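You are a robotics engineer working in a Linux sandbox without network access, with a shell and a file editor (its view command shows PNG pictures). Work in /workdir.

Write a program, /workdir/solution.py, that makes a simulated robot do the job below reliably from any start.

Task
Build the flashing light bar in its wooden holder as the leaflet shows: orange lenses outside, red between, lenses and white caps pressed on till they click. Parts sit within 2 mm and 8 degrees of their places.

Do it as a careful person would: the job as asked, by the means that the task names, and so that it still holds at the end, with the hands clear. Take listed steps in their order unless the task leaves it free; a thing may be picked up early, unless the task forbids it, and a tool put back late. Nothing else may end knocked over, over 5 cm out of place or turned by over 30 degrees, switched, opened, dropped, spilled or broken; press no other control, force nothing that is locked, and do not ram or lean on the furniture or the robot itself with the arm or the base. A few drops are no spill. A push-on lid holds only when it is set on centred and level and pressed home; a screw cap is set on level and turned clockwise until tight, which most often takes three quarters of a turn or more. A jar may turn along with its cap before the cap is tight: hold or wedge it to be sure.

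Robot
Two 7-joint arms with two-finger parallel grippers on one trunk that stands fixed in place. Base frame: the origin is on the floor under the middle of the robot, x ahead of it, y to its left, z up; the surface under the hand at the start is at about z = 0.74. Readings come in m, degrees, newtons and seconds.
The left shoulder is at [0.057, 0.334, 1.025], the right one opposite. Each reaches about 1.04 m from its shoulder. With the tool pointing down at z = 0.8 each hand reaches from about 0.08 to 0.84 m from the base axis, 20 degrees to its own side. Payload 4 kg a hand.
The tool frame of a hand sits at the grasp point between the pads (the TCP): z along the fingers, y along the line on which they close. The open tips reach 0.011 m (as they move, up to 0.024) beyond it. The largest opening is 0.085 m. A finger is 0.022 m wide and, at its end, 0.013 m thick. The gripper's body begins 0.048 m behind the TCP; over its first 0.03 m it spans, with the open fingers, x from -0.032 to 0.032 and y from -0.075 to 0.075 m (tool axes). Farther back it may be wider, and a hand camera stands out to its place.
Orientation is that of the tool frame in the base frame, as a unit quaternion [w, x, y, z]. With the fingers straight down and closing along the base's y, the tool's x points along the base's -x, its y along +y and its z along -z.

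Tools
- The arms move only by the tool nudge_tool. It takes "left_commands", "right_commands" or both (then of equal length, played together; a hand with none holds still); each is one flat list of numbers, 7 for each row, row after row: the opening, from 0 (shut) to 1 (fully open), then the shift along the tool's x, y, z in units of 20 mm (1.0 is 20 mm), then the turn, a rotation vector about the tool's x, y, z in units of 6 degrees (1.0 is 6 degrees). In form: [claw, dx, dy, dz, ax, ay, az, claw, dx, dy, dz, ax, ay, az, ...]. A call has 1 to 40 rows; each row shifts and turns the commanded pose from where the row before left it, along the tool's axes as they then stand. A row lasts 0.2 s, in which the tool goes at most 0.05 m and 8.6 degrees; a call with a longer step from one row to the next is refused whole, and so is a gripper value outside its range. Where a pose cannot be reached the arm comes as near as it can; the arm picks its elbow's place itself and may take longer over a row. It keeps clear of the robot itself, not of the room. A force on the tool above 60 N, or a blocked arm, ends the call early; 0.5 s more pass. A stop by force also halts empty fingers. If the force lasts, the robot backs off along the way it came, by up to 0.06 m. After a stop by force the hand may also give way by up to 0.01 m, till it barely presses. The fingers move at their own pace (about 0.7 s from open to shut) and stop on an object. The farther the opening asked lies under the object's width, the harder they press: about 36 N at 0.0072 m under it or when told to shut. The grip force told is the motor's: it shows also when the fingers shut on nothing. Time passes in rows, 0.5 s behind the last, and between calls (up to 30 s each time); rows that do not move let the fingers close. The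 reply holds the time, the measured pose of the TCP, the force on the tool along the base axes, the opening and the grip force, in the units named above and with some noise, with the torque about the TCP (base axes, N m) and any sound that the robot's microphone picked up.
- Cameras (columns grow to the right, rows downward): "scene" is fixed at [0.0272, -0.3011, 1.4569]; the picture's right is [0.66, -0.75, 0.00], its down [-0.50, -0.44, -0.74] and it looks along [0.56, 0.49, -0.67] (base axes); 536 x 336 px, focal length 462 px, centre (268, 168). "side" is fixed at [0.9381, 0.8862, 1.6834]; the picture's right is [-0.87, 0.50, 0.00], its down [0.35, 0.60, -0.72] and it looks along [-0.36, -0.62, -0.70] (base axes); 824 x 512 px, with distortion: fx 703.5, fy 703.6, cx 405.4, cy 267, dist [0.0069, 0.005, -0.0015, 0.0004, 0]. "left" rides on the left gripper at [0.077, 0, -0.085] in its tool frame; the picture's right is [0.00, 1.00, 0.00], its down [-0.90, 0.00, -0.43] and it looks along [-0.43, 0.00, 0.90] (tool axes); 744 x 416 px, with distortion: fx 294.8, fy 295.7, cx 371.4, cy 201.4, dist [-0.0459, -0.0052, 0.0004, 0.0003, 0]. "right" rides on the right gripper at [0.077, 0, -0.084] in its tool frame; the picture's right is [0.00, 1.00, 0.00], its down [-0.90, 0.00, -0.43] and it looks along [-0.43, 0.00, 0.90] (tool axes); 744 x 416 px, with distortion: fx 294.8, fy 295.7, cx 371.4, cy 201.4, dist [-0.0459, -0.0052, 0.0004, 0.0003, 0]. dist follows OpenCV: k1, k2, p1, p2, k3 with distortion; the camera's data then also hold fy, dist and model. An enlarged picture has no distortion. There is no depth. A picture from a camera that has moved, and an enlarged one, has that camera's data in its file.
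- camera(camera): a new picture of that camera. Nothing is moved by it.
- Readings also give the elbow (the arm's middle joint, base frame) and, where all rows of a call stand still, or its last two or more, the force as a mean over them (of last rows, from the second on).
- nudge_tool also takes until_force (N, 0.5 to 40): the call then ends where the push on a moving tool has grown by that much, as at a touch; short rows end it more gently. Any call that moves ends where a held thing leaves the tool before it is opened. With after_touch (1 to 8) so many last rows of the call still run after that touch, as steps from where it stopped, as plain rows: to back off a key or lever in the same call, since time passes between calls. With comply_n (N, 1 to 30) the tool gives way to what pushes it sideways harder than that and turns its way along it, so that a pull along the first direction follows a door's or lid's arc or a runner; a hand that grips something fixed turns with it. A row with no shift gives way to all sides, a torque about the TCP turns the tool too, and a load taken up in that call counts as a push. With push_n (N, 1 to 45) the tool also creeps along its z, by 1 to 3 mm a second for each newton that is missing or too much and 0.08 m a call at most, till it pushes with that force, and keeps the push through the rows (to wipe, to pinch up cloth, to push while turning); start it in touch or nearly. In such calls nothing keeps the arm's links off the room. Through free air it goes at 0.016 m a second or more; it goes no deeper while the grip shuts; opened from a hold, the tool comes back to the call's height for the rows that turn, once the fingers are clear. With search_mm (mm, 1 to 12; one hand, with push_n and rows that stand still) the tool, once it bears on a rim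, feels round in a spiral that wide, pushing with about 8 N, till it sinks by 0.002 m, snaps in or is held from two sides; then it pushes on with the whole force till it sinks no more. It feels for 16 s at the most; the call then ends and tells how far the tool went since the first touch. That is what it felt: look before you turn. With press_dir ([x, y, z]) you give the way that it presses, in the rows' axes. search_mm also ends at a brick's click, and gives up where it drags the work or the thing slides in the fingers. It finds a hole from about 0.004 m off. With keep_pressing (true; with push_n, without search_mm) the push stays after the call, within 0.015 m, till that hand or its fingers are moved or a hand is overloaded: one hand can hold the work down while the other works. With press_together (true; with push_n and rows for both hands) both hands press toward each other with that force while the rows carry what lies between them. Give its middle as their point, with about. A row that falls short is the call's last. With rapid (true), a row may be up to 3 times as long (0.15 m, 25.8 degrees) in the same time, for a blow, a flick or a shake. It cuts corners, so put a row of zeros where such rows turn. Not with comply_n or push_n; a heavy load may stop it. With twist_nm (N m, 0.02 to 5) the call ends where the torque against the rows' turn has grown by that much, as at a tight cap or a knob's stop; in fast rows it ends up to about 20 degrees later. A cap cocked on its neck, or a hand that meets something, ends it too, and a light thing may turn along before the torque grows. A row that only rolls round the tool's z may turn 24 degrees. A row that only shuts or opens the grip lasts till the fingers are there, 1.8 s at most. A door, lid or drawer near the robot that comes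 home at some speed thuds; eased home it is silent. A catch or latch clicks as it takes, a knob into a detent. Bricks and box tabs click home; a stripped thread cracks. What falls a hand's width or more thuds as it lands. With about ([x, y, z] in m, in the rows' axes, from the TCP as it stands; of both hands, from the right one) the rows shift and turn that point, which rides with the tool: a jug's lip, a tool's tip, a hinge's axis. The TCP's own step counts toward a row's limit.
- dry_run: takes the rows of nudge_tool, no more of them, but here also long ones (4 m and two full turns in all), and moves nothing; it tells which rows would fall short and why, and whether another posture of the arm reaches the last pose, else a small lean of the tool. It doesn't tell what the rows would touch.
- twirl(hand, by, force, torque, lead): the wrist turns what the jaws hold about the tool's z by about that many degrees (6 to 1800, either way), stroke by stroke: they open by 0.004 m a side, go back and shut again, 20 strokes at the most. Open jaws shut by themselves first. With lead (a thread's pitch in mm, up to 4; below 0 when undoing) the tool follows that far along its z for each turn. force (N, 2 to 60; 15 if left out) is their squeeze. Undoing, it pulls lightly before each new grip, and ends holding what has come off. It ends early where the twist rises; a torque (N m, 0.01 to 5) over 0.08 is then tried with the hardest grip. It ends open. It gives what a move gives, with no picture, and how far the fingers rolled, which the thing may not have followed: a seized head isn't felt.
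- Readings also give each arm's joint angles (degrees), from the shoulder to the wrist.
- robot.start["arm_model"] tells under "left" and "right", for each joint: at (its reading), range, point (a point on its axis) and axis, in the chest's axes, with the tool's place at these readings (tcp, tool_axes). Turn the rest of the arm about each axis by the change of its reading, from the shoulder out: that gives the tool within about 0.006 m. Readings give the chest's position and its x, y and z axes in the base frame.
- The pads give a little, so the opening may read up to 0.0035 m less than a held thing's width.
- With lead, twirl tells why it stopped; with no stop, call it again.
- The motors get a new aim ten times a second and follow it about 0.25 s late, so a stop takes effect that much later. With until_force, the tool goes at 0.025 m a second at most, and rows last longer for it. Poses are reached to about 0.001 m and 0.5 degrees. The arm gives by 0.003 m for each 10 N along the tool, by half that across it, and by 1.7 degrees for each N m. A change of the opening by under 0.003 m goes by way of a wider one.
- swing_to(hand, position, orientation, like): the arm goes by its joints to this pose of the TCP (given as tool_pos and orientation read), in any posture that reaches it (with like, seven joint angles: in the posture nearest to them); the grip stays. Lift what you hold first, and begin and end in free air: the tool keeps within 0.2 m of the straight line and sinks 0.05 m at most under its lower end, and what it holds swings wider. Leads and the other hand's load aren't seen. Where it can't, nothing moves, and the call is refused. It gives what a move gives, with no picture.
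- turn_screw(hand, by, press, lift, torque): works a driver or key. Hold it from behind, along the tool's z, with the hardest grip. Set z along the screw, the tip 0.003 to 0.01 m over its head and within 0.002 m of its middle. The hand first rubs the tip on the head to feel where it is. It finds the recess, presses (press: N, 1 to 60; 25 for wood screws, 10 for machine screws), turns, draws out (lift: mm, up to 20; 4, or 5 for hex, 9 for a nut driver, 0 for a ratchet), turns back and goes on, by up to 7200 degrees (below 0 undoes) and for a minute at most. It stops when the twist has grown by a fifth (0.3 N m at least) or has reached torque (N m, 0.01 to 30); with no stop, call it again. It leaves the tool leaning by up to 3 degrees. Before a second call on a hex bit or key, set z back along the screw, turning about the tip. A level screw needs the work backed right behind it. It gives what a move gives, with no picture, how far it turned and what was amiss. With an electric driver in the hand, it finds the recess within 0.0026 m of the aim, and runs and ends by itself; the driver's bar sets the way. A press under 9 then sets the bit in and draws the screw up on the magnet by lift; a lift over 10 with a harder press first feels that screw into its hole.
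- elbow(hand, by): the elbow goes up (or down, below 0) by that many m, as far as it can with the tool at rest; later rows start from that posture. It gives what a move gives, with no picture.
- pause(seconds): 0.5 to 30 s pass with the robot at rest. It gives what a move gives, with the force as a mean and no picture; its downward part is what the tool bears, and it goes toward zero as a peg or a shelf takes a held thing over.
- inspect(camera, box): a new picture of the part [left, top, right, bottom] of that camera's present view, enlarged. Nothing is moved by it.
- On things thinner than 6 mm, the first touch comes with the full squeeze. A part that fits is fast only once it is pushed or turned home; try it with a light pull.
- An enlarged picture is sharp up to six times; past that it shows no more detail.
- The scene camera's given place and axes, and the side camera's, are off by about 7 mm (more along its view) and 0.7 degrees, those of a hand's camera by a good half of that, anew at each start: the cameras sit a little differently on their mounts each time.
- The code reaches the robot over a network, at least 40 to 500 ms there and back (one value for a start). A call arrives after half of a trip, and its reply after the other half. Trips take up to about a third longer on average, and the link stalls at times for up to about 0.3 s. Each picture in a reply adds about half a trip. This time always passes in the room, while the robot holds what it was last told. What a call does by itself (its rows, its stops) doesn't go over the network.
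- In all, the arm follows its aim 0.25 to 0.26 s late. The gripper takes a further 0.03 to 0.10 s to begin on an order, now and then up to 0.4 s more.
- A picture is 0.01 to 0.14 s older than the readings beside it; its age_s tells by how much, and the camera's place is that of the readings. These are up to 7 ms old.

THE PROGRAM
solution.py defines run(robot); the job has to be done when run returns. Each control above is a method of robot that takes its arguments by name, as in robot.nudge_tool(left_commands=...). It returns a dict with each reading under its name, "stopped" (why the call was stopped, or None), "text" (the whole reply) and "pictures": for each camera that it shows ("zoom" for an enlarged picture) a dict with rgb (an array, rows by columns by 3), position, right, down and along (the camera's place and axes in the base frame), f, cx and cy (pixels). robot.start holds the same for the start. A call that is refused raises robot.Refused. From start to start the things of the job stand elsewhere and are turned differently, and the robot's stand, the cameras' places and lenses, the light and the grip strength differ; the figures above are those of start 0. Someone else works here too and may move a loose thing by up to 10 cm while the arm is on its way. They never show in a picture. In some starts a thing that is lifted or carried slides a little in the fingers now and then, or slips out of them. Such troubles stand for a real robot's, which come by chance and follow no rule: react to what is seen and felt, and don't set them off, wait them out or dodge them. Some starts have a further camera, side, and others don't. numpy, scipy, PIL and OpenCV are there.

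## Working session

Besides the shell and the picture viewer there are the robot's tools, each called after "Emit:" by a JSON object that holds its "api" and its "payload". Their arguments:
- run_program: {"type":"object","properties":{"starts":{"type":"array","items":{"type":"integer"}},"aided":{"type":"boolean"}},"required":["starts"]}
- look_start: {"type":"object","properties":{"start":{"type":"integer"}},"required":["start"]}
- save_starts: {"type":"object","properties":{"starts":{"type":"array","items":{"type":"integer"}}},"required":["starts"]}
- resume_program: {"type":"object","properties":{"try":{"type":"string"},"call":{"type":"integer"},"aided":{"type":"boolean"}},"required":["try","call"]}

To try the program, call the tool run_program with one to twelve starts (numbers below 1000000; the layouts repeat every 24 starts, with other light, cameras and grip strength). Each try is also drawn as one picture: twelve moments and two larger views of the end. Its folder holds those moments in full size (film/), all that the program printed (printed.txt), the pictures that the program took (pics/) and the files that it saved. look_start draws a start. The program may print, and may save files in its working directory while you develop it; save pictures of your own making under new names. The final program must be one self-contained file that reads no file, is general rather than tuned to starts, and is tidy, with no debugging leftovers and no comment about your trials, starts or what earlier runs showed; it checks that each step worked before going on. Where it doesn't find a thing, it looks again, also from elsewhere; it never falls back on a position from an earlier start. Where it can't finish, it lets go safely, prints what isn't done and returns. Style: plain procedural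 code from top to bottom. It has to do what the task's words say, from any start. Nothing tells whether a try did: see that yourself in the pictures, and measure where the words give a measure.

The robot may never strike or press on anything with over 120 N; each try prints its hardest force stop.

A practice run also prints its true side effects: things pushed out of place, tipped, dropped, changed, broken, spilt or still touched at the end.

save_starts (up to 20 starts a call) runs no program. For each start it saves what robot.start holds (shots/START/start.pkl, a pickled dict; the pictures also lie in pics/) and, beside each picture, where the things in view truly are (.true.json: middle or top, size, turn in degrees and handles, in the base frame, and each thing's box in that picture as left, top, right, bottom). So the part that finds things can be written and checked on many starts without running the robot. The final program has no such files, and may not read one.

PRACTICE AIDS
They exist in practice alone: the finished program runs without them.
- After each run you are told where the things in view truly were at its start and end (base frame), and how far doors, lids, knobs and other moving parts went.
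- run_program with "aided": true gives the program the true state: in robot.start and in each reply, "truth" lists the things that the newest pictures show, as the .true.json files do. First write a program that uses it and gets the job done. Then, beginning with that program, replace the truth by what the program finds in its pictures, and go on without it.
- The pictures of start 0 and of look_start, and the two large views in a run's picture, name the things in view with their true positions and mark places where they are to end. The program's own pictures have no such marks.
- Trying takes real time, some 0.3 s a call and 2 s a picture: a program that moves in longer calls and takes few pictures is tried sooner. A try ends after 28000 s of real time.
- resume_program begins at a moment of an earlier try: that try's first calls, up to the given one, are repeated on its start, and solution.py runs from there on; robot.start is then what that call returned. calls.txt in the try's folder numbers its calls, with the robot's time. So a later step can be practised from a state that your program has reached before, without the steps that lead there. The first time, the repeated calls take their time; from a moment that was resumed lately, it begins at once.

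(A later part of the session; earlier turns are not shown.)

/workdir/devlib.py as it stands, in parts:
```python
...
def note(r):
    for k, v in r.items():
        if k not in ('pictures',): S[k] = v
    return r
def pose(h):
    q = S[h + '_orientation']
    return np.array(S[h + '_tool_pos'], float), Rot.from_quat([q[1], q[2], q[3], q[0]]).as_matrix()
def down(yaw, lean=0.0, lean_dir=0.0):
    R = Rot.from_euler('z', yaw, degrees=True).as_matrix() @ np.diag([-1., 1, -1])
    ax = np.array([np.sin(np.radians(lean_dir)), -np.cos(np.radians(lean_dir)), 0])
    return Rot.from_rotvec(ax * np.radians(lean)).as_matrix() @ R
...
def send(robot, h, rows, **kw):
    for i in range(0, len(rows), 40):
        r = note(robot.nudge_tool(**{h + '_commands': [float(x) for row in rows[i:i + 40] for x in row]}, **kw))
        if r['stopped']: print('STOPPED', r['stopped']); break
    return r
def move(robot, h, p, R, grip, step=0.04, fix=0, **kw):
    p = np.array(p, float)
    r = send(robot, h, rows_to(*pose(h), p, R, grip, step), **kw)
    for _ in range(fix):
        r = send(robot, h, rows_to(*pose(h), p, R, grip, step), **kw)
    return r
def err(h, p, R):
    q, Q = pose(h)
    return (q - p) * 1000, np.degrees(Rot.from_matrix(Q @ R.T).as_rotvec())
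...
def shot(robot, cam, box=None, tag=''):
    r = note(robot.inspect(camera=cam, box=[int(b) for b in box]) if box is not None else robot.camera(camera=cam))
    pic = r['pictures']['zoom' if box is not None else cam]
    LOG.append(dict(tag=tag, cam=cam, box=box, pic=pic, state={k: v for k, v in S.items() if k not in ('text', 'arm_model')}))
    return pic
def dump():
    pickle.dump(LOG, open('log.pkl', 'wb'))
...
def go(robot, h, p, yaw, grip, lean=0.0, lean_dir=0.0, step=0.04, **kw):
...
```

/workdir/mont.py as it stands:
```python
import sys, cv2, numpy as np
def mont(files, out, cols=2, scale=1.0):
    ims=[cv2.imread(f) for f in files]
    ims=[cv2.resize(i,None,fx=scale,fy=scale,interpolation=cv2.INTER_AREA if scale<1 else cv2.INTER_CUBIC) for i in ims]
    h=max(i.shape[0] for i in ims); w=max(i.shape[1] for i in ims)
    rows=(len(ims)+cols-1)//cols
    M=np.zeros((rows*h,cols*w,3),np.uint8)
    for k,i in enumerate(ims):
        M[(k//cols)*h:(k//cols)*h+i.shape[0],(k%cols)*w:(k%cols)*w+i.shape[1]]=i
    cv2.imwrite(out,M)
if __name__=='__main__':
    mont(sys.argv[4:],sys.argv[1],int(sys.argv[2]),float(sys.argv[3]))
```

```bash
cd /workdir; cat $(ls -d runs/* | tail -1)/printed.txt | cut -c1-220
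```

```text
left 0 0.17 0 [0.601  0.055  0.8322] (array([ 2.  ,  0.  , -1.68]), array([ 0.    , -0.1146,  0.    ])) [5.2, 62.5, -53.4, 64.7, 47.9, 73.7, 125.6]
left 0 0.25 0 [0.577  0.055  0.9085] (array([-4.5, -0.2,  0.8]), array([ 0.    , -0.1146,  0.    ])) [4.1, 55.1, -57.3, 66.5, 44.5, 79.7, 124.3]
left 0 0.2 20 [0.5548 0.055  0.8602] (array([ 1.311 , -0.1   ,  0.1662]), array([-0.1129,  0.1898, -0.0199])) [6.9, 45.6, -46.9, 95.6, 62.5, 51.0, 98.1]
left 0 0.18 -14 [0.6183 0.055  0.8336] (array([ 2.2037,  0.2   , -0.3798]), array([ 0.2274,  0.0085, -0.0279])) [12.0, 73.0, -53.5, 34.2, 41.8, 96.6, 140.9]
left -30 0.2 0 [0.5897 0.0465 0.8608] (array([0.0776, 0.3   , 1.2   ]), array([-0.1404, -0.081 ,  0.0929])) [4.5, 61.3, -59.1, 65.2, 50.3, 77.8, 152.6]
left 45 0.2 0 [0.587  0.067  0.8608] (array([-1.2208, -0.6208, -0.3   ]), array([ 0.1497, -0.062 , -0.3332])) [6.2, 55.1, -45.4, 68.7, 38.3, 70.9, 84.4]
left 90 0.25 0 [0.575  0.057  0.9085] (array([ 0.8, -0.2,  0.8]), array([-0.081 ,  0.081 ,  0.1621])) [11.0, 48.5, -36.2, 66.3, 27.4, 73.3, 44.4]
left 90 0.17 0 [0.575  0.081  0.8322] (array([ 0.1 ,  0.9 , -1.98]), array([-0.081 ,  0.081 ,  0.1621])) [8.5, 52.1, -33.9, 75.0, 29.9, 61.7, 43.6]
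left 135 0.2 0 [0.563  0.067  0.8608] (array([ 1.0208, -0.7208,  0.6   ]), array([-0.1935, -0.1678, -0.0282])) [14.8, 47.1, -24.4, 74.5, 19.9, 62.4, 3.6]
left 180 0.2 0 [0.558  0.055  0.8608] (array([ 0.6, -0.1,  1.6]), array([ 0.1146,  0.2292, -0.1146])) [22.1, 45.5, -12.7, 74.0, 10.2, 61.8, -35.8]
1 0.0854 0.0
0.6 0.0512 0.0
0.3 0.0252 0.0
0 0.0 26.2
right 0 0.17 0 [0.601  0.055  0.8322] (array([ 4.6 , -0.6 ,  0.12]), array([ 0.    , -0.1146,  0.    ])) [24.7, 64.1, -32.9, 45.4, 30.2, 76.6, 131.8]
right 0 0.25 0 [0.577  0.055  0.9085] (array([-3.1,  2.2, -1.2]), array([0., 0., 0.])) [25.4, 56.7, -34.1, 47.7, 28.3, 81.8, 129.8]
right 0 0.2 20 [0.5548 0.055  0.8602] (array([-1.089 , -1.5   , -0.3338]), array([0.2257, 0.077 , 0.0398])) [30.0, 46.3, -26.2, 81.2, 45.0, 49.9, 105.3]
right 0 0.18 -14 [0.6183 0.055  0.8336] (array([-5.2963,  0.    ,  4.5202]), array([ 0.    , -2.5218,  0.    ])) [31.0, 79.8, -34.9, 4.5, 27.9, 105.9, 145.1]
right 30 0.2 0 [0.5897 0.0635 0.8608] (array([ 0.8776, -0.6   , -1.    ]), array([-0.2808,  0.1621, -0.2036])) [26.1, 61.7, -32.9, 45.4, 29.2, 79.1, 160.6]
right -45 0.2 0 [0.587  0.043  0.8608] (array([ 0.6792,  1.0208, -0.8   ]), array([ 0.0438,  0.1058, -0.0282])) [28.1, 57.0, -19.2, 51.4, 16.6, 73.8, 91.5]
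right -90 0.25 0 [0.575  0.053  0.9085] (array([-0.9, -0.9, -0.6]), array([ 0.1621, -0.1621,  0.1621])) [32.5, 52.7, -10.5, 49.6, 8.4, 78.0, 49.4]
right -90 0.17 0 [0.575  0.029  0.8322] (array([ 1.6 , -0.9 ,  1.32]), array([-0.    ,  0.1621, -0.    ])) [30.2, 55.0, -10.4, 59.2, 9.2, 66.7, 50.2]
right -135 0.2 0 [0.563  0.043  0.8608] (array([-1.4792,  0.5208, -1.1   ]), array([-0.1058, -0.0438, -0.2273])) [36.5, 52.2, -0.3, 59.1, 0.4, 68.8, 7.9]
right -180 0.2 0 [0.558  0.055  0.8608] (array([0.1, 1.4, 0.7]), array([0.1146, 0.    , 0.2292])) [41.6, 52.7, 9.4, 57.8, -8.1, 69.9, -32.9]
1 0.085 0.0
0.6 0.0515 0.0
0.3 0.0252 0.0
0 0.0 26.8
```

```bash
cd /workdir; cat > ba0.py <<'EOF'
import pickle, numpy as np, cv2
from scipy.optimize import least_squares
from scipy.spatial.transform import Rotation as Rot
np.set_printoptions(precision=4, suppress=True, linewidth=200)
L=pickle.load(open('runs/007_start0/log.pkl','rb'))
def fixcam(pic,D):
    R=np.stack([pic['right'],pic['down'],pic['along']],1); R=Rot.from_matrix(R).as_matrix()
    return pic['position']+R@D[:3], R@Rot.from_rotvec(D[3:]).as_matrix()
def proj(pic,P,D):
    C,R=fixcam(pic,D); d=(P-C)@R; x,y=d[...,0]/d[...,2],d[...,1]/d[...,2]
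    if 'dist' in pic:
        k1,k2,p1,p2,k3=pic['dist']; r2=x*x+y*y; k=1+k1*r2+k2*r2**2+k3*r2**3
        x,y=x*k+2*p1*x*y+p2*(r2+2*x*x),y*k+p1*(r2+2*y*y)+2*p2*x*y
    return np.stack([pic['f']*x+pic['cx'],pic.get('fy',pic['f'])*y+pic['cy']],-1)
def rect(pic,D,c,yaw,w,h,s):
    u=(np.arange(int(w*s))+.5)/s-w/2; v=-((np.arange(int(h*s))+.5)/s-h/2)
    U,V=np.meshgrid(u,v); a=np.radians(yaw)
    P=np.stack([c[0]+(U*np.cos(a)-V*np.sin(a))/1e3,c[1]+(U*np.sin(a)+V*np.cos(a))/1e3,c[2]+0*U],-1)
    q=(proj(pic,P,D)-OFF).astype(np.float32)
    return cv2.remap(pic['rgb'],q[...,0],q[...,1],cv2.INTER_CUBIC),P
OFF=0.5
if __name__=='__main__':
    for h in ('left','right'):
        V=[l for l in L if l['cam']==h and l['tag']=='flasher']
        print([ (l['pic']['f'],l['pic']['cx'],l['pic']['cy'],l['box'],l['pic']['rgb'].shape) for l in V[:2]], V[0]['pic'].keys())
        ims=[rect(l['pic'],np.zeros(6),[0.513,-0.011,0.745],75,56,44,5)[0] for l in V]
        cv2.imwrite(f'tmp/{h}.png',np.vstack([np.hstack(ims[:5]),np.hstack(ims[5:])])[...,::-1])
    F=[cv2.resize(l['pic']['rgb'],None,fx=.47,fy=.47,interpolation=cv2.INTER_AREA) for l in L if l['tag']=='fingers'][:4]
    a=cv2.imread('tmp/left.png'); f=np.hstack(F)[...,::-1]; f=cv2.resize(f,(a.shape[1],f.shape[0]))
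    cv2.imwrite('tmp/a.png',np.vstack([a,f]))
EOF
python3 ba0.py
```

```text
[(1578.9, 1089.0, 1121.6, [np.float64(181.35014901850093), np.float64(2.4025834927534717), np.float64(305.35014901850093), np.float64(71.7359168260868)], (417, 744, 3)), (1671.4, 856.6, 873.5, [np.float64(226.82531419491806), np.float64(51.94032113094145), np.float64(350.82531419491806), np.float64(121.27365446427478)], (417, 744, 3))] dict_keys(['position', 'right', 'down', 'along', 'f', 'cx', 'cy', 'age_s', 'rgb'])
[(1575.7, 1082.1, 1131.2, [np.float64(182.81704006267546), np.float64(0.0), np.float64(306.81704006267546), np.float64(69.33333333333333)], (417, 744, 3)), (1664.2, 872.1, 894.0, [np.float64(223.10233352390156), np.float64(47.898400140857625), np.float64(347.10233352390156), np.float64(117.23173347419095)], (417, 744, 3))] dict_keys(['position', 'right', 'down', 'along', 'f', 'cx', 'cy', 'age_s', 'rgb'])
```

View /workdir/tmp/a.png

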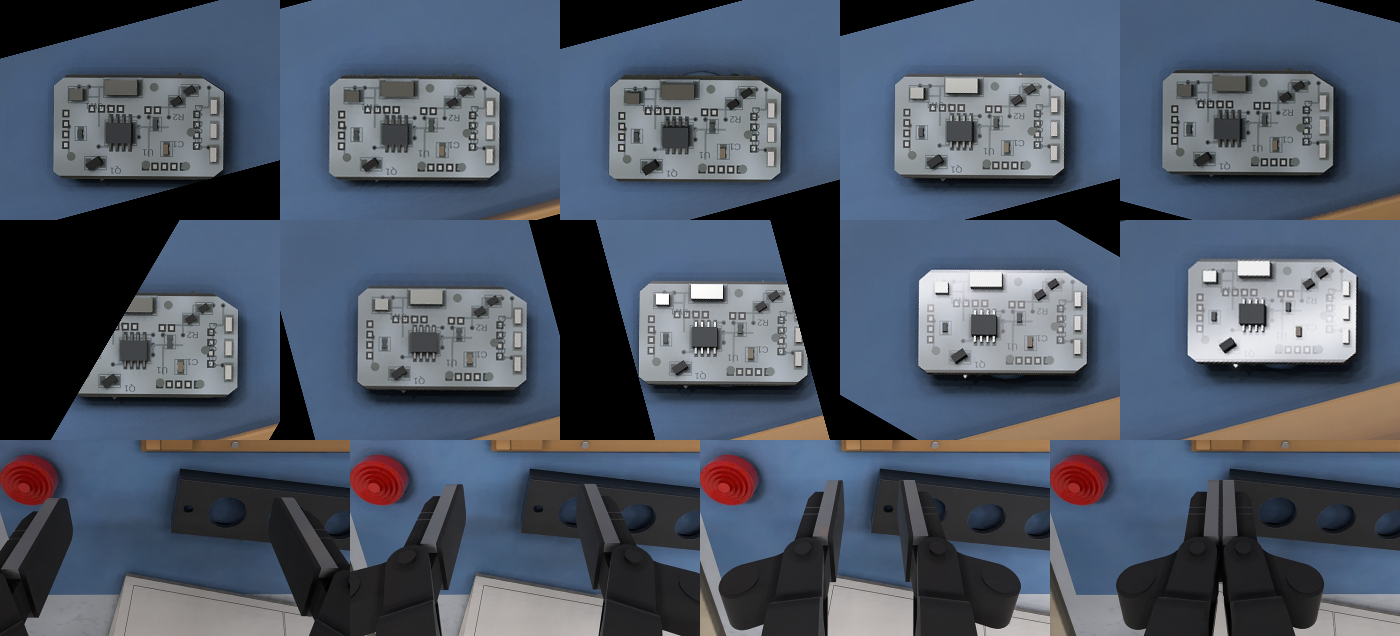

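```bash
cd /workdir; cat > ba1.py <<'EOF'
from ba0 import *
def hp(im):
    g=cv2.cvtColor(im,cv2.COLOR_RGB2GRAY).astype(np.float32)
    g=cv2.GaussianBlur(g,(0,0),1.0)-cv2.GaussianBlur(g,(0,0),6)
    return g
res={}
pts=np.array([[-14.5,0],[ -5,4],[3.5,3.5],[11.5,1],[7,-7.5],[-14,-5],[3,8],[-4,-8],[11,-4]])
for h in ('left','right'):
    V=[l for l in L if l['cam']==h and l['tag']=='flasher']
    D=np.zeros(6); c=np.array([0.513,-0.011,0.745])
    for it in range(4):
        R=[rect(l['pic'],D,c,75,56,44,8) for l in V]
        ref=hp(R[1][0])
        if it==0:
            cen=np.array([26.8*8,25.5*8]) if h=='left' else None
        g=cv2.cvtColor(R[1][0],cv2.COLOR_RGB2HSV); m=((g[...,1]<50)&(g[...,2]>70)).astype(np.uint8); m=cv2.morphologyEx(m,cv2.MORPH_CLOSE,np.ones((25,25)))
        n,lab,st,cc=cv2.connectedComponentsWithStats(m); k=1+np.argmax(st[1:,4]); cen=np.array([st[k,0]+st[k,2]/2,st[k,1]+st[k,3]/2])
        obs=[]
        for i,(im,P) in enumerate(R):
            g=hp(im); x0,y0=cen.astype(int)
            if it==0:
                r=cv2.matchTemplate(g,ref[y0-70:y0+70,x0-110:x0+60],cv2.TM_CCOEFF_NORMED); _,_,_,lo=cv2.minMaxLoc(r); sh=np.array(lo)-[x0-110,y0-70]; w=6
            else: sh=np.zeros(2,int); w=6
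            for j,p in enumerate(pts):
                x,y=(cen+p*[8,-8]).astype(int); s=16
                T=ref[y-s:y+s+1,x-s:x+s+1]; X,Y=x+sh[0],y+sh[1]
                if (im[Y-s-w:Y+s+w+1,X-s-w:X+s+w+1].sum(2)==0).any(): continue
                r=cv2.matchTemplate(g[Y-s-w:Y+s+w+1,X-s-w:X+s+w+1],T,cv2.TM_CCOEFF_NORMED); _,mx,_,(a,b)=cv2.minMaxLoc(r)
                if mx<0.7 or a in(0,2*w) or b in (0,2*w): continue
                da=0.5*(r[b,a-1]-r[b,a+1])/(r[b,a-1]-2*r[b,a]+r[b,a+1]); db=0.5*(r[b-1,a]-r[b+1,a])/(r[b-1,a]-2*r[b,a]+r[b+1,a])
                xx,yy=X+a-w+da,Y+b-w+db
                Pw=P[0,0]+(P[0,1]-P[0,0])*xx+(P[1,0]-P[0,0])*yy
                obs.append((i,j,proj(V[i]['pic'],Pw,D)))
        X0=np.array([R[1][1][int(cen[1]-p[1]*8),int(cen[0]+p[0]*8)] for p in pts])
        def f(x):
            X=x[6:].reshape(-1,3)
            return np.concatenate([proj(V[i]['pic'],X[j],x[:6])-uv for i,j,uv in obs]+[(X-X0).ravel()*0.1])
        s=least_squares(f,np.r_[D,X0.ravel()],loss='soft_l1',f_scale=0.7,x_scale=1e-3)
        D=s.x[:6]; X=s.x[6:].reshape(-1,3); c[2]=np.median(X[:,2])
        cov=np.linalg.inv(s.jac.T@s.jac)
        print(h,len(obs),'D mm',D[:3]*1e3,'deg',np.degrees(D[3:]),'rms px',np.sqrt(np.mean(s.fun[:2*len(obs)]**2)),'z',X[:,2]*1e3, 'sd',np.sqrt(np.diag(cov))[:6]*1e3)
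    print(R[1][1][int(cen[1]),int(cen[0])], st[k]/8)
    res[h]=D
pickle.dump(res,open('tmp/D0.pkl','wb'))
EOF
python3 ba1.py
```

```text
left 86 D mm [-0.2299 -3.1848 -2.4698] deg [-0.1111  0.6159  0.1197] rms px 1.0111146783987552 z [745.3038 745.3263 745.3286 745.3267 745.309  745.2931 745.4281 745.3138 745.323 ] sd [0.1251 0.1798 0.3203 0.755  0.7085 3.4827]
left 86 D mm [-0.2263 -3.1814 -2.4758] deg [-0.1109  0.6154  0.1156] rms px 1.0115966238782648 z [745.3133 745.308  745.324  745.3316 745.3006 745.3115 745.4444 745.3215 745.327 ] sd [0.1252 0.1792 0.3193 0.753  0.7079 3.4896]
left 87 D mm [-0.223  -3.181  -2.4743] deg [-0.1104  0.6155  0.1119] rms px 1.0054867055515555 z [745.3113 745.3403 745.3225 745.3289 745.3042 745.3082 745.4423 745.2732 745.3245] sd [0.1251 0.1774 0.3195 0.7396 0.7091 3.4945]
left 85 D mm [-0.2207 -3.1825 -2.4758] deg [-0.111   0.6162  0.1014] rms px 1.0216089628129736 z [745.312  745.3161 745.3225 745.3304 745.3046 745.3094 745.443  745.3398 745.325 ] sd [0.1263 0.1784 0.3208 0.7502 0.7103 3.5304]
[ 0.5125 -0.0103  0.7453] [  11.5     10.875   34.      20.875 5290.625]
right 84 D mm [-0.2299  2.4492  7.3845] deg [-0.0196 -0.3481  0.6183] rms px 0.8087459161948654 z [745.0879 745.0643 745.0738 745.1126 745.1663 745.1124 745.0598 745.1456 745.1426] sd [0.1916 0.2142 0.36   0.7052 1.351  3.5795]
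right 84 D mm [-0.2282  2.452   7.383 ] deg [-0.0185 -0.3485  0.6188] rms px 0.8049077161666732 z [745.0809 745.0633 745.0702 745.1137 745.167  745.0952 745.0574 745.1044 745.1357] sd [0.191  0.2123 0.3572 0.6981 1.3435 3.5458]
right 84 D mm [-0.2285  2.4504  7.3859] deg [-0.0187 -0.3486  0.6193] rms px 0.8033694876575133 z [745.0805 745.0623 745.0696 745.1114 745.1665 745.0942 745.0564 745.1028 745.1342] sd [0.191  0.2124 0.3571 0.698  1.3432 3.5415]
right 84 D mm [-0.2279  2.4502  7.3856] deg [-0.0187 -0.3487  0.6192] rms px 0.804117137143811 z [745.08   745.0622 745.0694 745.1123 745.1663 745.0944 745.0558 745.1023 745.1341] sd [0.191  0.2124 0.3572 0.6982 1.3439 3.5454]
[ 0.5146 -0.0107  0.7451] [  11.5     12.625   34.25    21.5   5494.875]
```

```bash
cd /workdir; cat > m1.py <<'EOF'
from ba0 import *
D=pickle.load(open('tmp/D0.pkl','rb'))
out=[]
def grid(im,w,h,s,step=10):
    im=im.copy()
    for x in range(-int(w/2)//step*step,int(w/2),step):
        u=int(round((x+w/2)*s)); cv2.line(im,(u,0),(u,6),(255,255,0),1); cv2.putText(im,str(x),(u-8,18),0,0.35,(255,255,0))
    for y in range(-int(h/2)//step*step,int(h/2),step):
        v=int(round((h/2-y)*s)); cv2.line(im,(0,v),(6,v),(255,255,0),1); cv2.putText(im,str(y),(8,v+4),0,0.35,(255,255,0))
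    return im
for h,i,z in (('left',0,0.748),('left',0,0.759),('left',9,0.759)):
    V=[l for l in L if l['cam']==h and l['tag']=='plate']
    out.append(grid(rect(V[i]['pic'],D[h],[0.575,0.055,z],-90,270,90,5.5)[0],270,90,5.5))
cv2.imwrite('tmp/a.png',np.vstack(out)[...,::-1])
EOF
python3 m1.py
```

```text
(no output)
```

View /workdir/tmp/a.png

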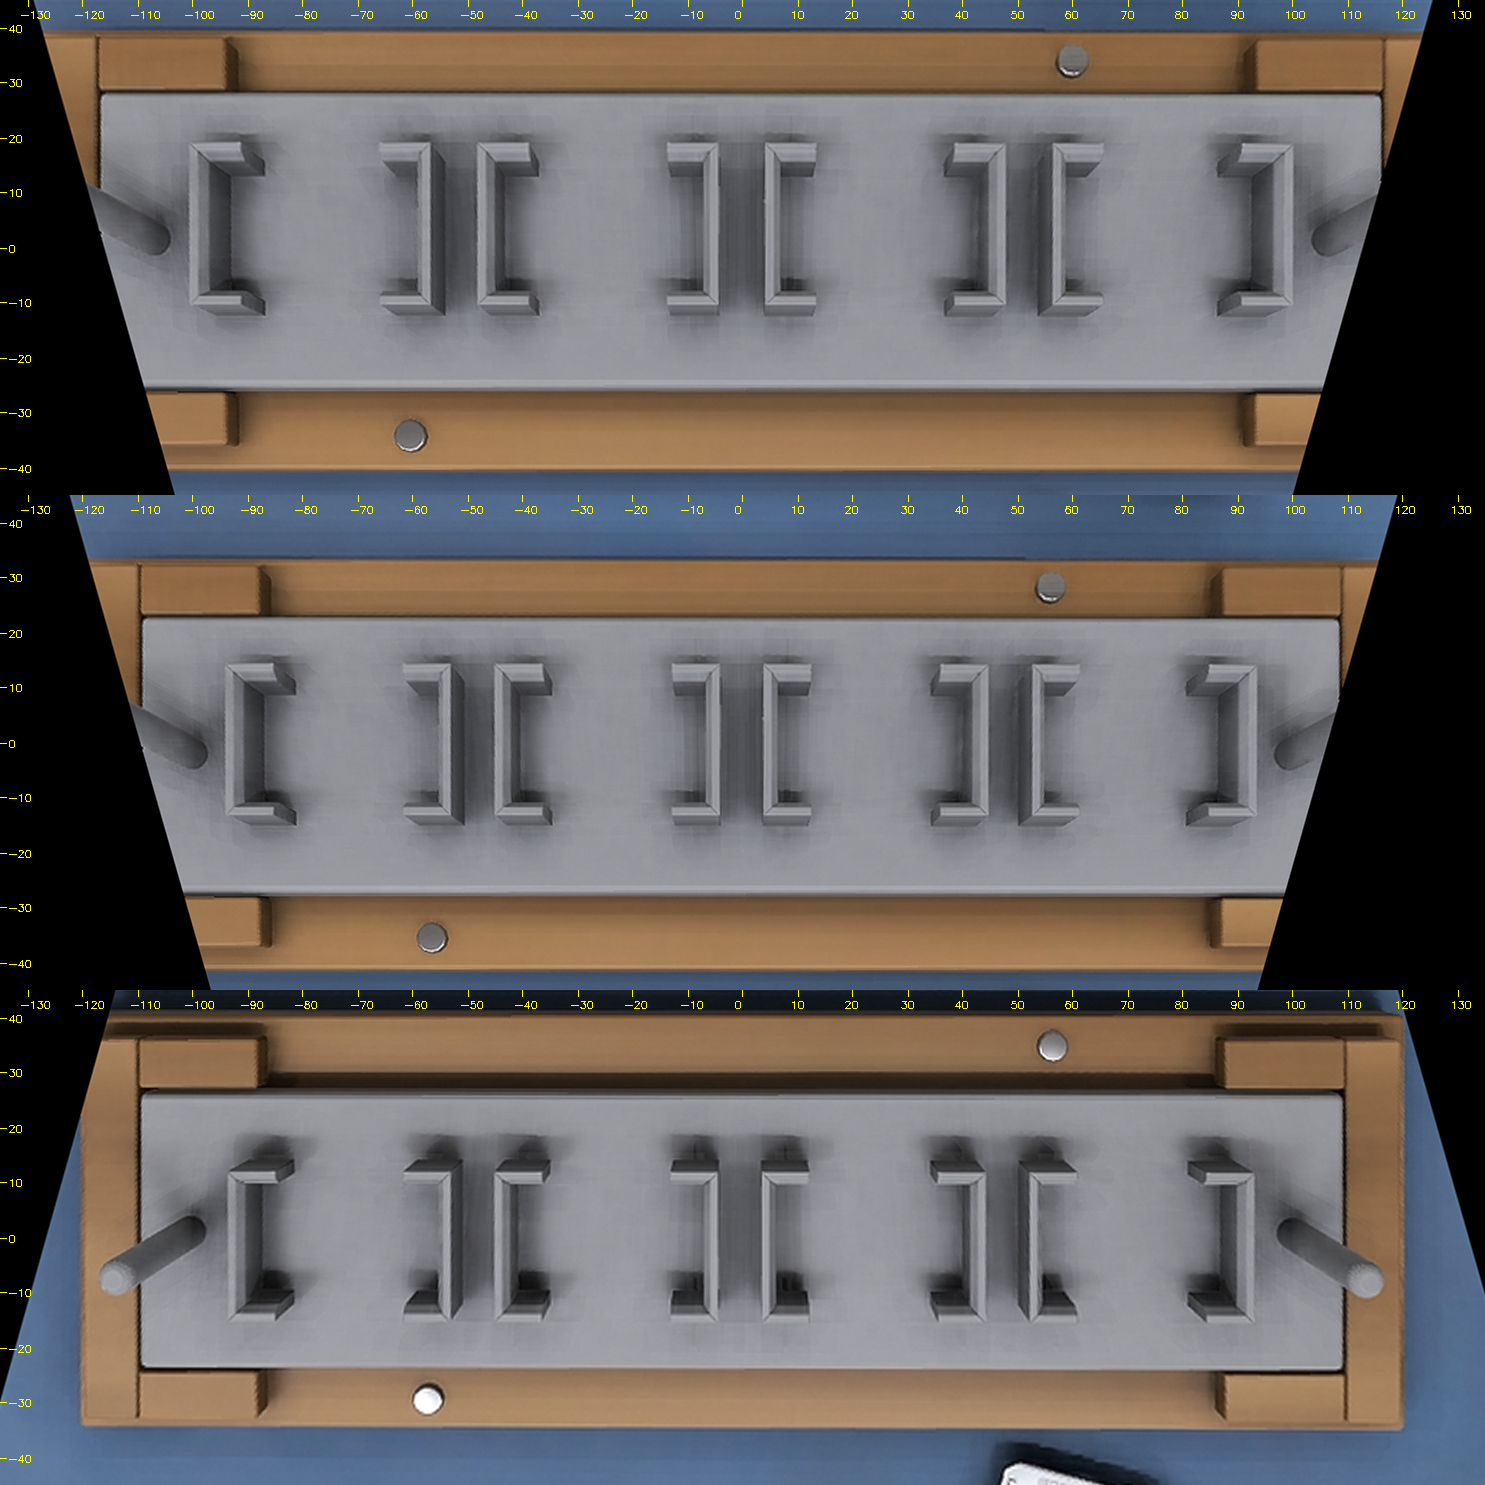

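```bash
cd /workdir; cat > m2.py <<'EOF'
from ba0 import *
from scipy.ndimage import map_coordinates, gaussian_filter1d
D0=pickle.load(open('tmp/D0.pkl','rb'))
def wood(rgb):
    f=rgb.astype(np.float32)+8
    return (f[...,0]-f[...,2])/(f[...,0]+f[...,2])
def W(x,U):
    a=x[2]; c,s=np.cos(a),np.sin(a)
    return np.stack([x[0]+(c*U[...,0]-s*U[...,1])/1e3,x[1]+(s*U[...,0]+c*U[...,1])/1e3,0.74+x[3]+U[...,2]/1e3],-1)
# edges: (axis, sign, kind)
names=['hl_far','hw_far','hl_near','hw_near','pl','pw_far','pw_near','zh','zp']
g0=np.array([125,39,125,39,113,26,26,8,13.])
def model(g,Cl):
    U=[];T=[];N=[]
    def add(a,b,n,nrm):
        a,b=np.array(a,float),np.array(b,float)
        for t in np.linspace(0,1,n): U.append(a+(b-a)*t); T.append((b-a)/np.linalg.norm(b-a)); N.append(nrm)
    for s in (1,-1):
        near=Cl[0]*s>125
        l,z=(g[2],0) if near else (g[0],g[7])
        if near or abs(Cl[0]*s-121)<(Cl[2]-13)*0.6: add([s*l,-34,z],[s*l,34,z],20,[-s,0,0])
        near=Cl[1]*s>39
        l,z=(g[3],0) if near else (g[1],g[7])
        add([-115,s*l,z],[115,s*l,z],60,[0,-s,0])
        near=Cl[1]*s>26
        l,z=(g[6],g[7]) if near else (g[5],g[8])
        add([-84,s*l,z],[84,s*l,z],45,[0,s,0])
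        add([s*g[4],-22,g[8]],[s*g[4],22,g[8]],15,[s,0,0])
    return np.array(U),np.array(T),np.array(N)
def measure(pic,ch,P,Tn,Nn,D,rng):
    q=proj(pic,P,D); t=proj(pic,Tn,D)-q; t/=np.linalg.norm(t,axis=1)[:,None]; n=np.stack([-t[:,1],t[:,0]],1)
    n*=np.sign(((proj(pic,Nn,D)-q)*n).sum(1))[:,None]
    s=np.arange(-rng,rng+.01,.25)
    pr=0
    for k in (-2,-1,0,1,2):
        X=q[:,None]+n[:,None]*s[None,:,None]+t[:,None]*k-0.5
        pr=pr+map_coordinates(ch,[X[...,1],X[...,0]],order=1,cval=np.nan)/5
    d=gaussian_filter1d(pr,4,axis=1,order=1)*4
    ok=np.isfinite(d).all(1); d[~ok]=0
    i=np.clip(d.argmax(1),1,len(s)-2); r=np.arange(len(d))
    a,b,c=d[r,i-1],d[r,i],d[r,i+1]
    off=s[i]+.25*.5*(a-c)/np.minimum(a-2*b+c,-1e-9)
    ok&=(b>0.03)&(i>1)&(i<len(s)-2)
    return q+n*off[:,None],n,ok
for tag in ('plate','wide'):
  for h in ('left','right'):
    V=[l['pic'] for l in L if l['cam']==h and l['tag']==tag]; CH=[wood(v['rgb']) for v in V]
    x=np.r_[D0[h],0.575,0.055,-np.pi/2,0,g0]
    for it,rng in enumerate((10,6,4)):
        obs=[]
        for v,ch in zip(V,CH):
            C=fixcam(v,x[:6])[0]; Cl=np.array([-(C[1]-0.055),C[0]-0.575,C[2]-0.74])*1e3
            U,T,N=model(x[10:],Cl)
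            dU=np.stack([model(x[10:]+e,Cl)[0]-U for e in np.eye(len(g0))],-1)
            q,n,ok=measure(v,ch,W(x[6:10],U),W(x[6:10],U+T),W(x[6:10],U+N),x[:6],rng)
            obs.append((v,U[ok]-dU[ok]@x[10:],dU[ok],q[ok],n[ok]))
        def f(x):
            return np.concatenate([((proj(v,W(x[6:10],U+dU@x[10:]),x[:6])-q)*n).sum(1) for v,U,dU,q,n in obs]+[(x[10:]-g0)*0.3])
        s=least_squares(f,x,loss='cauchy',f_scale=0.5,x_scale=np.r_[np.ones(10)*1e-3,np.ones(len(g0))]); x=s.x
    print(tag,h,'D',x[:3]*1e3,np.degrees(x[3:6]),'plate',x[6:8]*1e3,np.degrees(x[8]),x[9]*1e3,'med',np.median(abs(s.fun)))
    print('   ',dict(zip(names,np.round(x[10:],2).tolist())))
    pv=[]
    for v,U,dU,q,n in obs:
        s2=least_squares(lambda y:((proj(v,W(x[6:10]+np.r_[y,0],U+dU@x[10:]),x[:6])-q)*n).sum(1),np.zeros(3),loss='cauchy',f_scale=.5,x_scale=1e-3)
        pv.append([s2.x[0]*1e3,s2.x[1]*1e3,np.degrees(s2.x[2]),np.median(abs(s2.fun))])
    print(np.round(np.array(pv).T,2))
EOF
python3 m2.py
```

```text
plate left D [-0.3505 -2.0271 -3.1323] [0.1339 0.6003 0.1608] plate [574.5916  55.308 ] -90.10686628556395 1.1322424005693663 med 0.20127382230161167
    {'hl_far': 127.89, 'hw_far': 40.07, 'hl_near': 125.0, 'hw_near': 39.88, 'pl': 112.96, 'pw_far': 25.99, 'pw_near': 25.68, 'zh': 7.08, 'zp': 12.73}
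[[   0.01    0.04   -0.03   -0.02    0.04   -0.09   18.74   -0.46    0.2    -0.34]
 [  -0.13    0.01   -0.14    0.03   -0.      0.06 9886.89 -237.49    0.06    0.  ]
 [  -0.      0.      0.04   -0.03    0.      0.07    0.42    0.02   -0.03   -0.02]
 [   0.07    0.14    0.25    0.15    0.18    0.24    0.11    0.12    0.12    0.47]]
plate right D [-0.0377  2.5369  8.187 ] [ 0.0809 -0.435   0.5419] plate [576.64    54.7048] -90.37590755432738 1.128657359164942 med 0.21439690156661625
    {'hl_far': 127.44, 'hw_far': 40.0, 'hl_near': 125.0, 'hw_near': 39.88, 'pl': 112.64, 'pw_far': 26.03, 'pw_near': 25.73, 'zh': 6.3, 'zp': 11.93}
[[    -60.53       0.05       0.03       0.02      -0.08      -0.13       3.18   -2617.61       0.09      -0.08]
 [  -9227.62      -0.16       0.04       0.07       0.03      -0.05     483.15 -388284.01       0.15       0.22]
 [      0.01       0.01      -0.02      -0.01       0.05      -0.06       0.01     145.43      -0.        -0.03]
 [      0.07       0.12       0.17       0.07       0.07       0.27       0.3        0.2        0.11       0.37]]
wide left D [-0.1727 -2.0277 -3.8784] [0.0353 0.6566 0.0387] plate [574.5149  55.3541] -89.97933303349305 1.981517861801945 med 0.17975021102665684
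    {'hl_far': 128.25, 'hw_far': 40.26, 'hl_near': 125.0, 'hw_near': 40.16, 'pl': 113.57, 'pw_far': 26.29, 'pw_near': 25.79, 'zh': 6.38, 'zp': 11.71}
[[-0.01  0.05  0.02  0.02  0.03 -0.22  0.09 -0.01  0.32 -0.19]
 [-0.07  0.05 -0.23  0.13 -0.06  0.05  0.03  0.21  0.01 -0.21]
 [ 0.02  0.01  0.04 -0.04  0.    0.02  0.03  0.04 -0.06 -0.09]
 [ 0.15  0.08  0.2   0.19  0.11  0.11  0.18  0.12  0.24  0.18]]
wide right D [0.1721 2.6049 7.4539] [-0.0321 -0.4129  0.452 ] plate [576.5806  54.7309] -90.29172631522206 2.183360616249087 med 0.1927185886943098
    {'hl_far': 127.63, 'hw_far': 40.2, 'hl_near': 125.0, 'hw_near': 40.07, 'pl': 113.0, 'pw_far': 26.19, 'pw_near': 25.91, 'zh': 5.41, 'zp': 11.28}
[[ 0.01  0.03  0.15  0.11 -0.11 -0.19  0.07 -0.02  0.09 -0.03]
 [ 0.01 -0.23  0.28  0.06  0.09 -0.08 -0.2  -0.18 -0.02  0.18]
 [ 0.03  0.05  0.06 -0.03  0.04 -0.02 -0.02 -0.01  0.   -0.06]
 [ 0.1   0.16  0.28  0.14  0.1   0.15  0.28  0.15  0.18  0.17]]
```

```bash
cd /workdir; cat >> devlib.py <<'EOF'
def extra(r):
    return [l for l in r['text'].split('\n') if not l.startswith(('left_','right_','chest','clock')) and 'joints allow' not in l]
def st(h,r,tag=''):
    print(tag,'t',r['clock'],'p',np.array(r[h+'_tool_pos'])*1e3,'F',r[h+'_ft_force'],'T',r[h+'_wrist_torque'],'w',r[h+'_grip_width'],r[h+'_grip_force'],r['stopped'],extra(r))
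def settle(robot,h,p,R,g,tol=0.0005,n=8):
    for k in range(n):
        q,Q=pose(h)
        if np.linalg.norm((q-p)[:2])<tol and abs(q[2]-p[2])<0.001: break
        move(robot,h,p,R,g)
    print('settle',k,err(h,p,R))
def dz(robot,h,d,g,step=0.002,**kw):
    n=max(1,int(np.ceil(abs(d)/step)))
    return send(robot,h,[[g,0,0,d/n/0.02,0,0,0]]*n,**kw)
EOF
cat > e5.py <<'EOF'
def run(robot):
    note(robot.start); h='left'
    go(robot,'right',[0.42,-0.38,1.0],0,1)
    go(robot,h,[0.63,0.25,0.80],0,1)
    for g in (1,0.75,0.55,0.4,0.25,0.02):
        send(robot,h,[[g,0,0,0,0,0,0]])
        move(robot,h,[0.63,0.25,0.772],down(0),g,step=0.01)
        r=dz(robot,h,0.03,g,step=0.001,until_force=3); st(h,r,f'touch {g}')
        r=note(robot.pause(seconds=1)); st(h,r,'   pause')
        r=dz(robot,h,-0.01,g,step=0.005); st(h,r,'   up')
    g=0.4
    for step in (0.04,0.02,0.01,0.005,0.002):
        E=[]
        for k in range(6):
            p=np.array([0.63,0.25,0.83 if k%2==0 else 0.80]); p0=pose(h)[0]
            move(robot,h,p,down(0),g,step=step); E.append(err(h,p,down(0))[0])
        print(step); print(np.array(E).T)
    # commanded-pose persistence: closed loop of relative moves
    p0=pose(h)[0]
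    for k in range(6):
        dz(robot,h,-0.02,g,step=0.005); a=pose(h)[0]-p0; dz(robot,h,0.02,g,step=0.005); print(a*1e3,(pose(h)[0]-p0)*1e3)
    F=np.array([0.5786,0.3103]); yaw=126
    go(robot,h,[*F,0.80],yaw,g); go(robot,h,[*F,0.776],yaw,g,step=0.01)
    settle(robot,h,np.array([*F,0.776]),down(yaw),g)
    shot(robot,h,[300,250,444,331])
    r=move(robot,h,[*F,0.7645],down(yaw),g,step=0.003,until_force=4); st(h,r,'down')
    shot(robot,h,[300,220,444,301])
    r=send(robot,h,[[0.15,0,0,0,0,0,0]]); st(h,r,'close')
    shot(robot,h,[300,220,444,301])
    r=dz(robot,h,-0.04,0.15,step=0.01); st(h,r,'lift')
    shot(robot,h,[300,220,444,301])
    dump()
EOF
cat devlib.py e5.py > solution.py
```

```text
(no output)
```

Emit:
{"api": "run_program", "payload": {"starts": [0], "aided": true}}

```text
start 0: the program ran to its end; ended at 143 s after 88 calls; force stops 0; side effects: bar module3 is still touched; picture: runs/008_start0/film.png
truly, at the start (base frame, m): flasher unit middle [0.513, -0.011, 0.743], turned 75.0 degrees; flasher unit middle [0.511, 0.308, 0.743], turned 83.0 degrees; flasher unit middle [0.579, 0.31, 0.743], turned -54.0 degrees; flasher unit middle [0.689, 0.218, 0.743], turned -155.0 degrees; black front cover middle [0.674, 0.064, 0.748], turned 83.0 degrees; white post cap middle [0.519, 0.255, 0.747], turned -63.0 degrees; white post cap middle [0.552, 0.267, 0.747], turned -91.0 degrees; orange lens middle [0.461, -0.085, 0.75], turned -69.0 degrees; red lens middle [0.436, 0.006, 0.75], turned -78.0 degrees; red lens middle [0.638, -0.157, 0.75], turned -104.0 degrees; orange lens middle [0.541, -0.137, 0.75], turned -85.0 degrees; teal round cell middle [0.55, 0.395, 0.751], turned -90.0 degrees; spacer sleeve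 middle [0.63, 0.358, 0.756], turned -90.0 degrees; teal round cell middle [0.5, 0.395, 0.751], turned -90.0 degrees; spacer sleeve middle [0.63, 0.405, 0.756], turned -90.0 degrees; red signal lamp middle [0.44, 0.41, 0.752], turned -89.0 degrees
truly, at the end (base frame, m): flasher unit middle [0.513, -0.011, 0.743], turned 75.0 degrees; flasher unit middle [0.511, 0.308, 0.743], turned 83.0 degrees; flasher unit middle [0.58, 0.311, 0.783], turned -54.0 degrees; flasher unit middle [0.689, 0.218, 0.743], turned -155.0 degrees; black front cover middle [0.674, 0.064, 0.748], turned 83.0 degrees; white post cap middle [0.519, 0.255, 0.747], turned -63.0 degrees; white post cap middle [0.552, 0.267, 0.747], turned -91.0 degrees; orange lens middle [0.461, -0.085, 0.75], turned -69.0 degrees; red lens middle [0.436, 0.006, 0.75], turned -78.0 degrees; red lens middle [0.638, -0.157, 0.75], turned -104.0 degrees; orange lens middle [0.541, -0.137, 0.75], turned -85.0 degrees; spacer sleeve middle [0.63, 0.358, 0.756], turned -90.0 degrees; teal round cell middle [0.55, 0.395, 0.751], turned -90.0 degrees; spacer sleeve middle [0.63, 0.405, 0.756], turned -90.0 degrees; teal round cell middle [0.5, 0.395, 0.751], turned -90.0 degrees; black thumb nut middle [0.705, 0.352, 0.747], turned -90.0 degrees
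.25 t 46.4 p [631.1 249.7 764.2] F [0.4, -0.1, 0.5] T [-0.02, 0.05, 0.03] w 0.0213 0.0 stopped in row 11 (left hand): the force on the tool changed by as much as was asked; the commanded pose now lies on the row's line, as far along as the tool got ["stopped in row 11 (left hand): the force on the tool changed by as much as was asked; the commanded pose now lies on the row's line, as far along as the tool got"]
   pause t 48.0 p [631.3 250.1 764.2] F [0.4, 0.8, 0.9] T [-0.02, 0.02, 0.03] w 0.0213 0.0 None []
   up t 49.0 p [630.3 249.5 774.7] F [-0.4, 1.3, -0.7] T [-0.01, -0.01, -0.01] w 0.0213 0.1 None []
STOPPED stopped in row 10 (left hand): the force on the tool changed by as much as was asked; the commanded pose now lies on the row's line, as far along as the tool got
touch 0.02 t 53.5 p [630.4 250.4 764.2] F [-0.2, 0.3, 1.3] T [0.0, -0.04, 0.0] w 0.0009 0.0 stopped in row 10 (left hand): the force on the tool changed by as much as was asked; the commanded pose now lies on the row's line, as far along as the tool got ["stopped in row 10 (left hand): the force on the tool changed by as much as was asked; the commanded pose now lies on the row's line, as far along as the tool got"]
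   pause t 55.1 p [630.5 250.3 764.2] F [-0.4, 0.5, -0.1] T [-0.03, -0.02, -0.02] w 0.0009 0.1 None []
   up t 56.1 p [631.1 250.  774.7] F [-0.3, -0.4, -0.1] T [0.01, 0.0, -0.02] w 0.0009 0.0 None []
0.04
[[-1.2  0.4 -0.5  0.2  1.  -1. ]
 [ 1.  -0.7 -0.3 -2.6 -1.6 -1. ]
 [-0.5 -0.9 -0.6 -0.5  0.4  0. ]]
0.02
[[ 2.3 -1.9  1.2 -1.6 -0.9  0.6]
 [ 3.5  1.3  2.1 -0.8  0.1 -0.9]
 [ 2.8 -0.8  0.6  0.8 -0.4 -0.6]]
0.01
[[-0.1  1.7 -1.7  0.4  0.7  0.2]
 [-0.3  1.5  0.2 -0.6  0.1  1.1]
 [ 0.1 -0.3  0.9 -1.  -0.8  1.9]]
0.005
[[ 0.5 -0.9 -0.3 -0.3 -0.1  0.8]
 [-1.8  1.2 -0.7  0.8  0.7 -1.4]
 [-1.   0.3  1.8 -0.2 -0.4 -0.2]]
0.002
[[-0.1  0.8 -1.2  0.  -0.8  0.5]
 [ 0.5  0.9 -1.2  1.2 -1.   1. ]
 [ 0.4  0.3  1.2 -0.8  0.2 -0.7]]
[-1.2  0.9 20.2] [-0.2  0.  -0.6]
[-0.2 -0.2 19.9] [-1.1  0.2  0.7]
[-0.6  0.2 20.3] [-0.8 -0.9  0.1]
[-0.5 -0.9 20. ] [-0.6  1.2 -0.3]
[-0.3  1.  20.5] [-1.  -0.8  0.4]
[-1.5 -0.3 20.2] [-1.2 -0.3  1.6]
settle 5 (array([ 0.3, -0.3,  0.1]), array([ 0.052 ,  0.1021, -0.2575]))
down t 139.1 p [579.1 309.8 764.5] F [0.1, -0.7, 0.1] T [-0.04, -0.03, 0.0] w 0.0336 0.0 None []
close t 141.0 p [579.  309.9 764.6] F [0.7, -0.7, 0.1] T [-0.01, 0.0, 0.01] w 0.0209 35.7 None []
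lift t 142.7 p [580.6 310.9 805. ] F [0.0, 0.4, -0.6] T [0.0, 0.0, -0.02] w 0.0209 35.6 None []
```

```bash
cd /workdir; R=$(ls -d runs/* | tail -1); cat $R/printed.txt | cut -c1-260 | head -52;  python3 mont.py tmp/a.png 2 0.8 $(ls $R/pics/*.png | grep -v 000_); tail -5 $R/calls.txt | cut -c1-200
```

```text
STOPPED stopped in row 26 (left hand): the force on the tool changed by as much as was asked; the commanded pose now lies on the row's line, as far along as the tool got
touch 1 t 14.1 p [629.2 247.8 750.9] F [-0.8, 0.4, -0.7] T [-0.01, -0.01, 0.0] w 0.0854 0.0 stopped in row 26 (left hand): the force on the tool changed by as much as was asked; the commanded pose now lies on the row's line, as far along as the tool got ["stop
   pause t 15.7 p [629.4 247.9 750.9] F [-0.1, -0.3, 0.9] T [0.04, -0.02, 0.03] w 0.0854 0.1 None []
   up t 16.9 p [628.4 248.9 761.3] F [0.5, 0.7, -0.6] T [-0.02, -0.03, 0.05] w 0.0854 0.0 None []
STOPPED stopped in row 17 (left hand): the force on the tool changed by as much as was asked; the commanded pose now lies on the row's line, as far along as the tool got
touch 0.75 t 23.1 p [629.9 249.  757.8] F [-1.4, 0.6, 0.4] T [-0.01, 0.03, 0.04] w 0.0644 0.1 stopped in row 17 (left hand): the force on the tool changed by as much as was asked; the commanded pose now lies on the row's line, as far along as the tool got ["st
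   pause t 24.7 p [630.1 249.  757.8] F [0.4, 0.3, -0.2] T [0.02, -0.01, 0.03] w 0.0644 0.1 None []
   up t 25.8 p [630.6 250.  767.8] F [-0.3, 0.2, 0.4] T [-0.01, 0.01, 0.01] w 0.0644 0.1 None []
STOPPED stopped in row 13 (left hand): the force on the tool changed by as much as was asked; the commanded pose now lies on the row's line, as far along as the tool got
touch 0.55 t 31.2 p [629.9 249.2 761.3] F [0.2, 0.8, 0.5] T [0.0, 0.04, 0.0] w 0.0475 0.5 stopped in row 13 (left hand): the force on the tool changed by as much as was asked; the commanded pose now lies on the row's line, as far along as the tool got ["stoppe
   pause t 32.8 p [630.  249.2 761.3] F [0.3, 0.7, 0.4] T [0.04, 0.0, 0.01] w 0.0475 0.0 None []
   up t 33.8 p [630.1 248.2 771.8] F [-0.5, 1.0, -0.4] T [0.01, -0.01, 0.01] w 0.0475 0.0 None []
STOPPED stopped in row 13 (left hand): the force on the tool changed by as much as was asked; the commanded pose now lies on the row's line, as far along as the tool got
touch 0.4 t 39.0 p [630.4 251.6 763.2] F [-0.3, -1.2, 1.3] T [-0.03, -0.03, -0.01] w 0.0344 0.0 stopped in row 13 (left hand): the force on the tool changed by as much as was asked; the commanded pose now lies on the row's line, as far along as the tool got ["
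   pause t 40.6 p [630.5 251.6 763.2] F [0.4, 0.5, 0.1] T [-0.02, 0.0, 0.03] w 0.0344 0.1 None []
   up t 41.7 p [629.5 251.7 774.4] F [-0.9, 0.8, 0.3] T [-0.04, 0.0, 0.0] w 0.0344 0.1 None []
STOPPED stopped in row 11 (left hand): the force on the tool changed by as much as was asked; the commanded pose now lies on the row's line, as far along as the tool got
touch 0.25 t 46.4 p [631.1 249.7 764.2] F [0.4, -0.1, 0.5] T [-0.02, 0.05, 0.03] w 0.0213 0.0 stopped in row 11 (left hand): the force on the tool changed by as much as was asked; the commanded pose now lies on the row's line, as far along as the tool got ["st
   pause t 48.0 p [631.3 250.1 764.2] F [0.4, 0.8, 0.9] T [-0.02, 0.02, 0.03] w 0.0213 0.0 None []
   up t 49.0 p [630.3 249.5 774.7] F [-0.4, 1.3, -0.7] T [-0.01, -0.01, -0.01] w 0.0213 0.1 None []
STOPPED stopped in row 10 (left hand): the force on the tool changed by as much as was asked; the commanded pose now lies on the row's line, as far along as the tool got
touch 0.02 t 53.5 p [630.4 250.4 764.2] F [-0.2, 0.3, 1.3] T [0.0, -0.04, 0.0] w 0.0009 0.0 stopped in row 10 (left hand): the force on the tool changed by as much as was asked; the commanded pose now lies on the row's line, as far along as the tool got ["stop
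   pause t 55.1 p [630.5 250.3 764.2] F [-0.4, 0.5, -0.1] T [-0.03, -0.02, -0.02] w 0.0009 0.1 None []
   up t 56.1 p [631.1 250.  774.7] F [-0.3, -0.4, -0.1] T [0.01, 0.0, -0.02] w 0.0009 0.0 None []
0.04
[[-1.2  0.4 -0.5  0.2  1.  -1. ]
 [ 1.  -0.7 -0.3 -2.6 -1.6 -1. ]
 [-0.5 -0.9 -0.6 -0.5  0.4  0. ]]
0.02
[[ 2.3 -1.9  1.2 -1.6 -0.9  0.6]
 [ 3.5  1.3  2.1 -0.8  0.1 -0.9]
 [ 2.8 -0.8  0.6  0.8 -0.4 -0.6]]
0.01
[[-0.1  1.7 -1.7  0.4  0.7  0.2]
 [-0.3  1.5  0.2 -0.6  0.1  1.1]
 [ 0.1 -0.3  0.9 -1.  -0.8  1.9]]
0.005
[[ 0.5 -0.9 -0.3 -0.3 -0.1  0.8]
 [-1.8  1.2 -0.7  0.8  0.7 -1.4]
 [-1.   0.3  1.8 -0.2 -0.4 -0.2]]
0.002
[[-0.1  0.8 -1.2  0.  -0.8  0.5]
 [ 0.5  0.9 -1.2  1.2 -1.   1. ]
 [ 0.4  0.3  1.2 -0.8  0.2 -0.7]]
[-1.2  0.9 20.2] [-0.2  0.  -0.6]
[-0.2 -0.2 19.9] [-1.1  0.2  0.7]
[-0.6  0.2 20.3] [-0.8 -0.9  0.1]
[-0.5 -0.9 20. ] [-0.6  1.2 -0.3]
[-0.3  1.  20.5] [-1.  -0.8  0.4]
[-1.5 -0.3 20.2] [-1.2 -0.3  1.6]
settle 5 (array([ 0.3, -0.3,  0.1]), array([ 0.052 ,  0.1021, -0.2575]))
down t 139.1 p [579.1 309.8 764.5] F [0.1, -0.7, 0.1] T [-0.04, -0.03, 0.0] w 0.0336 0.0 None []
84 139.2 s inspect
85 141.0 s nudge_tool
86 141.2 s inspect
87 142.7 s nudge_tool
88 142.8 s inspect
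```

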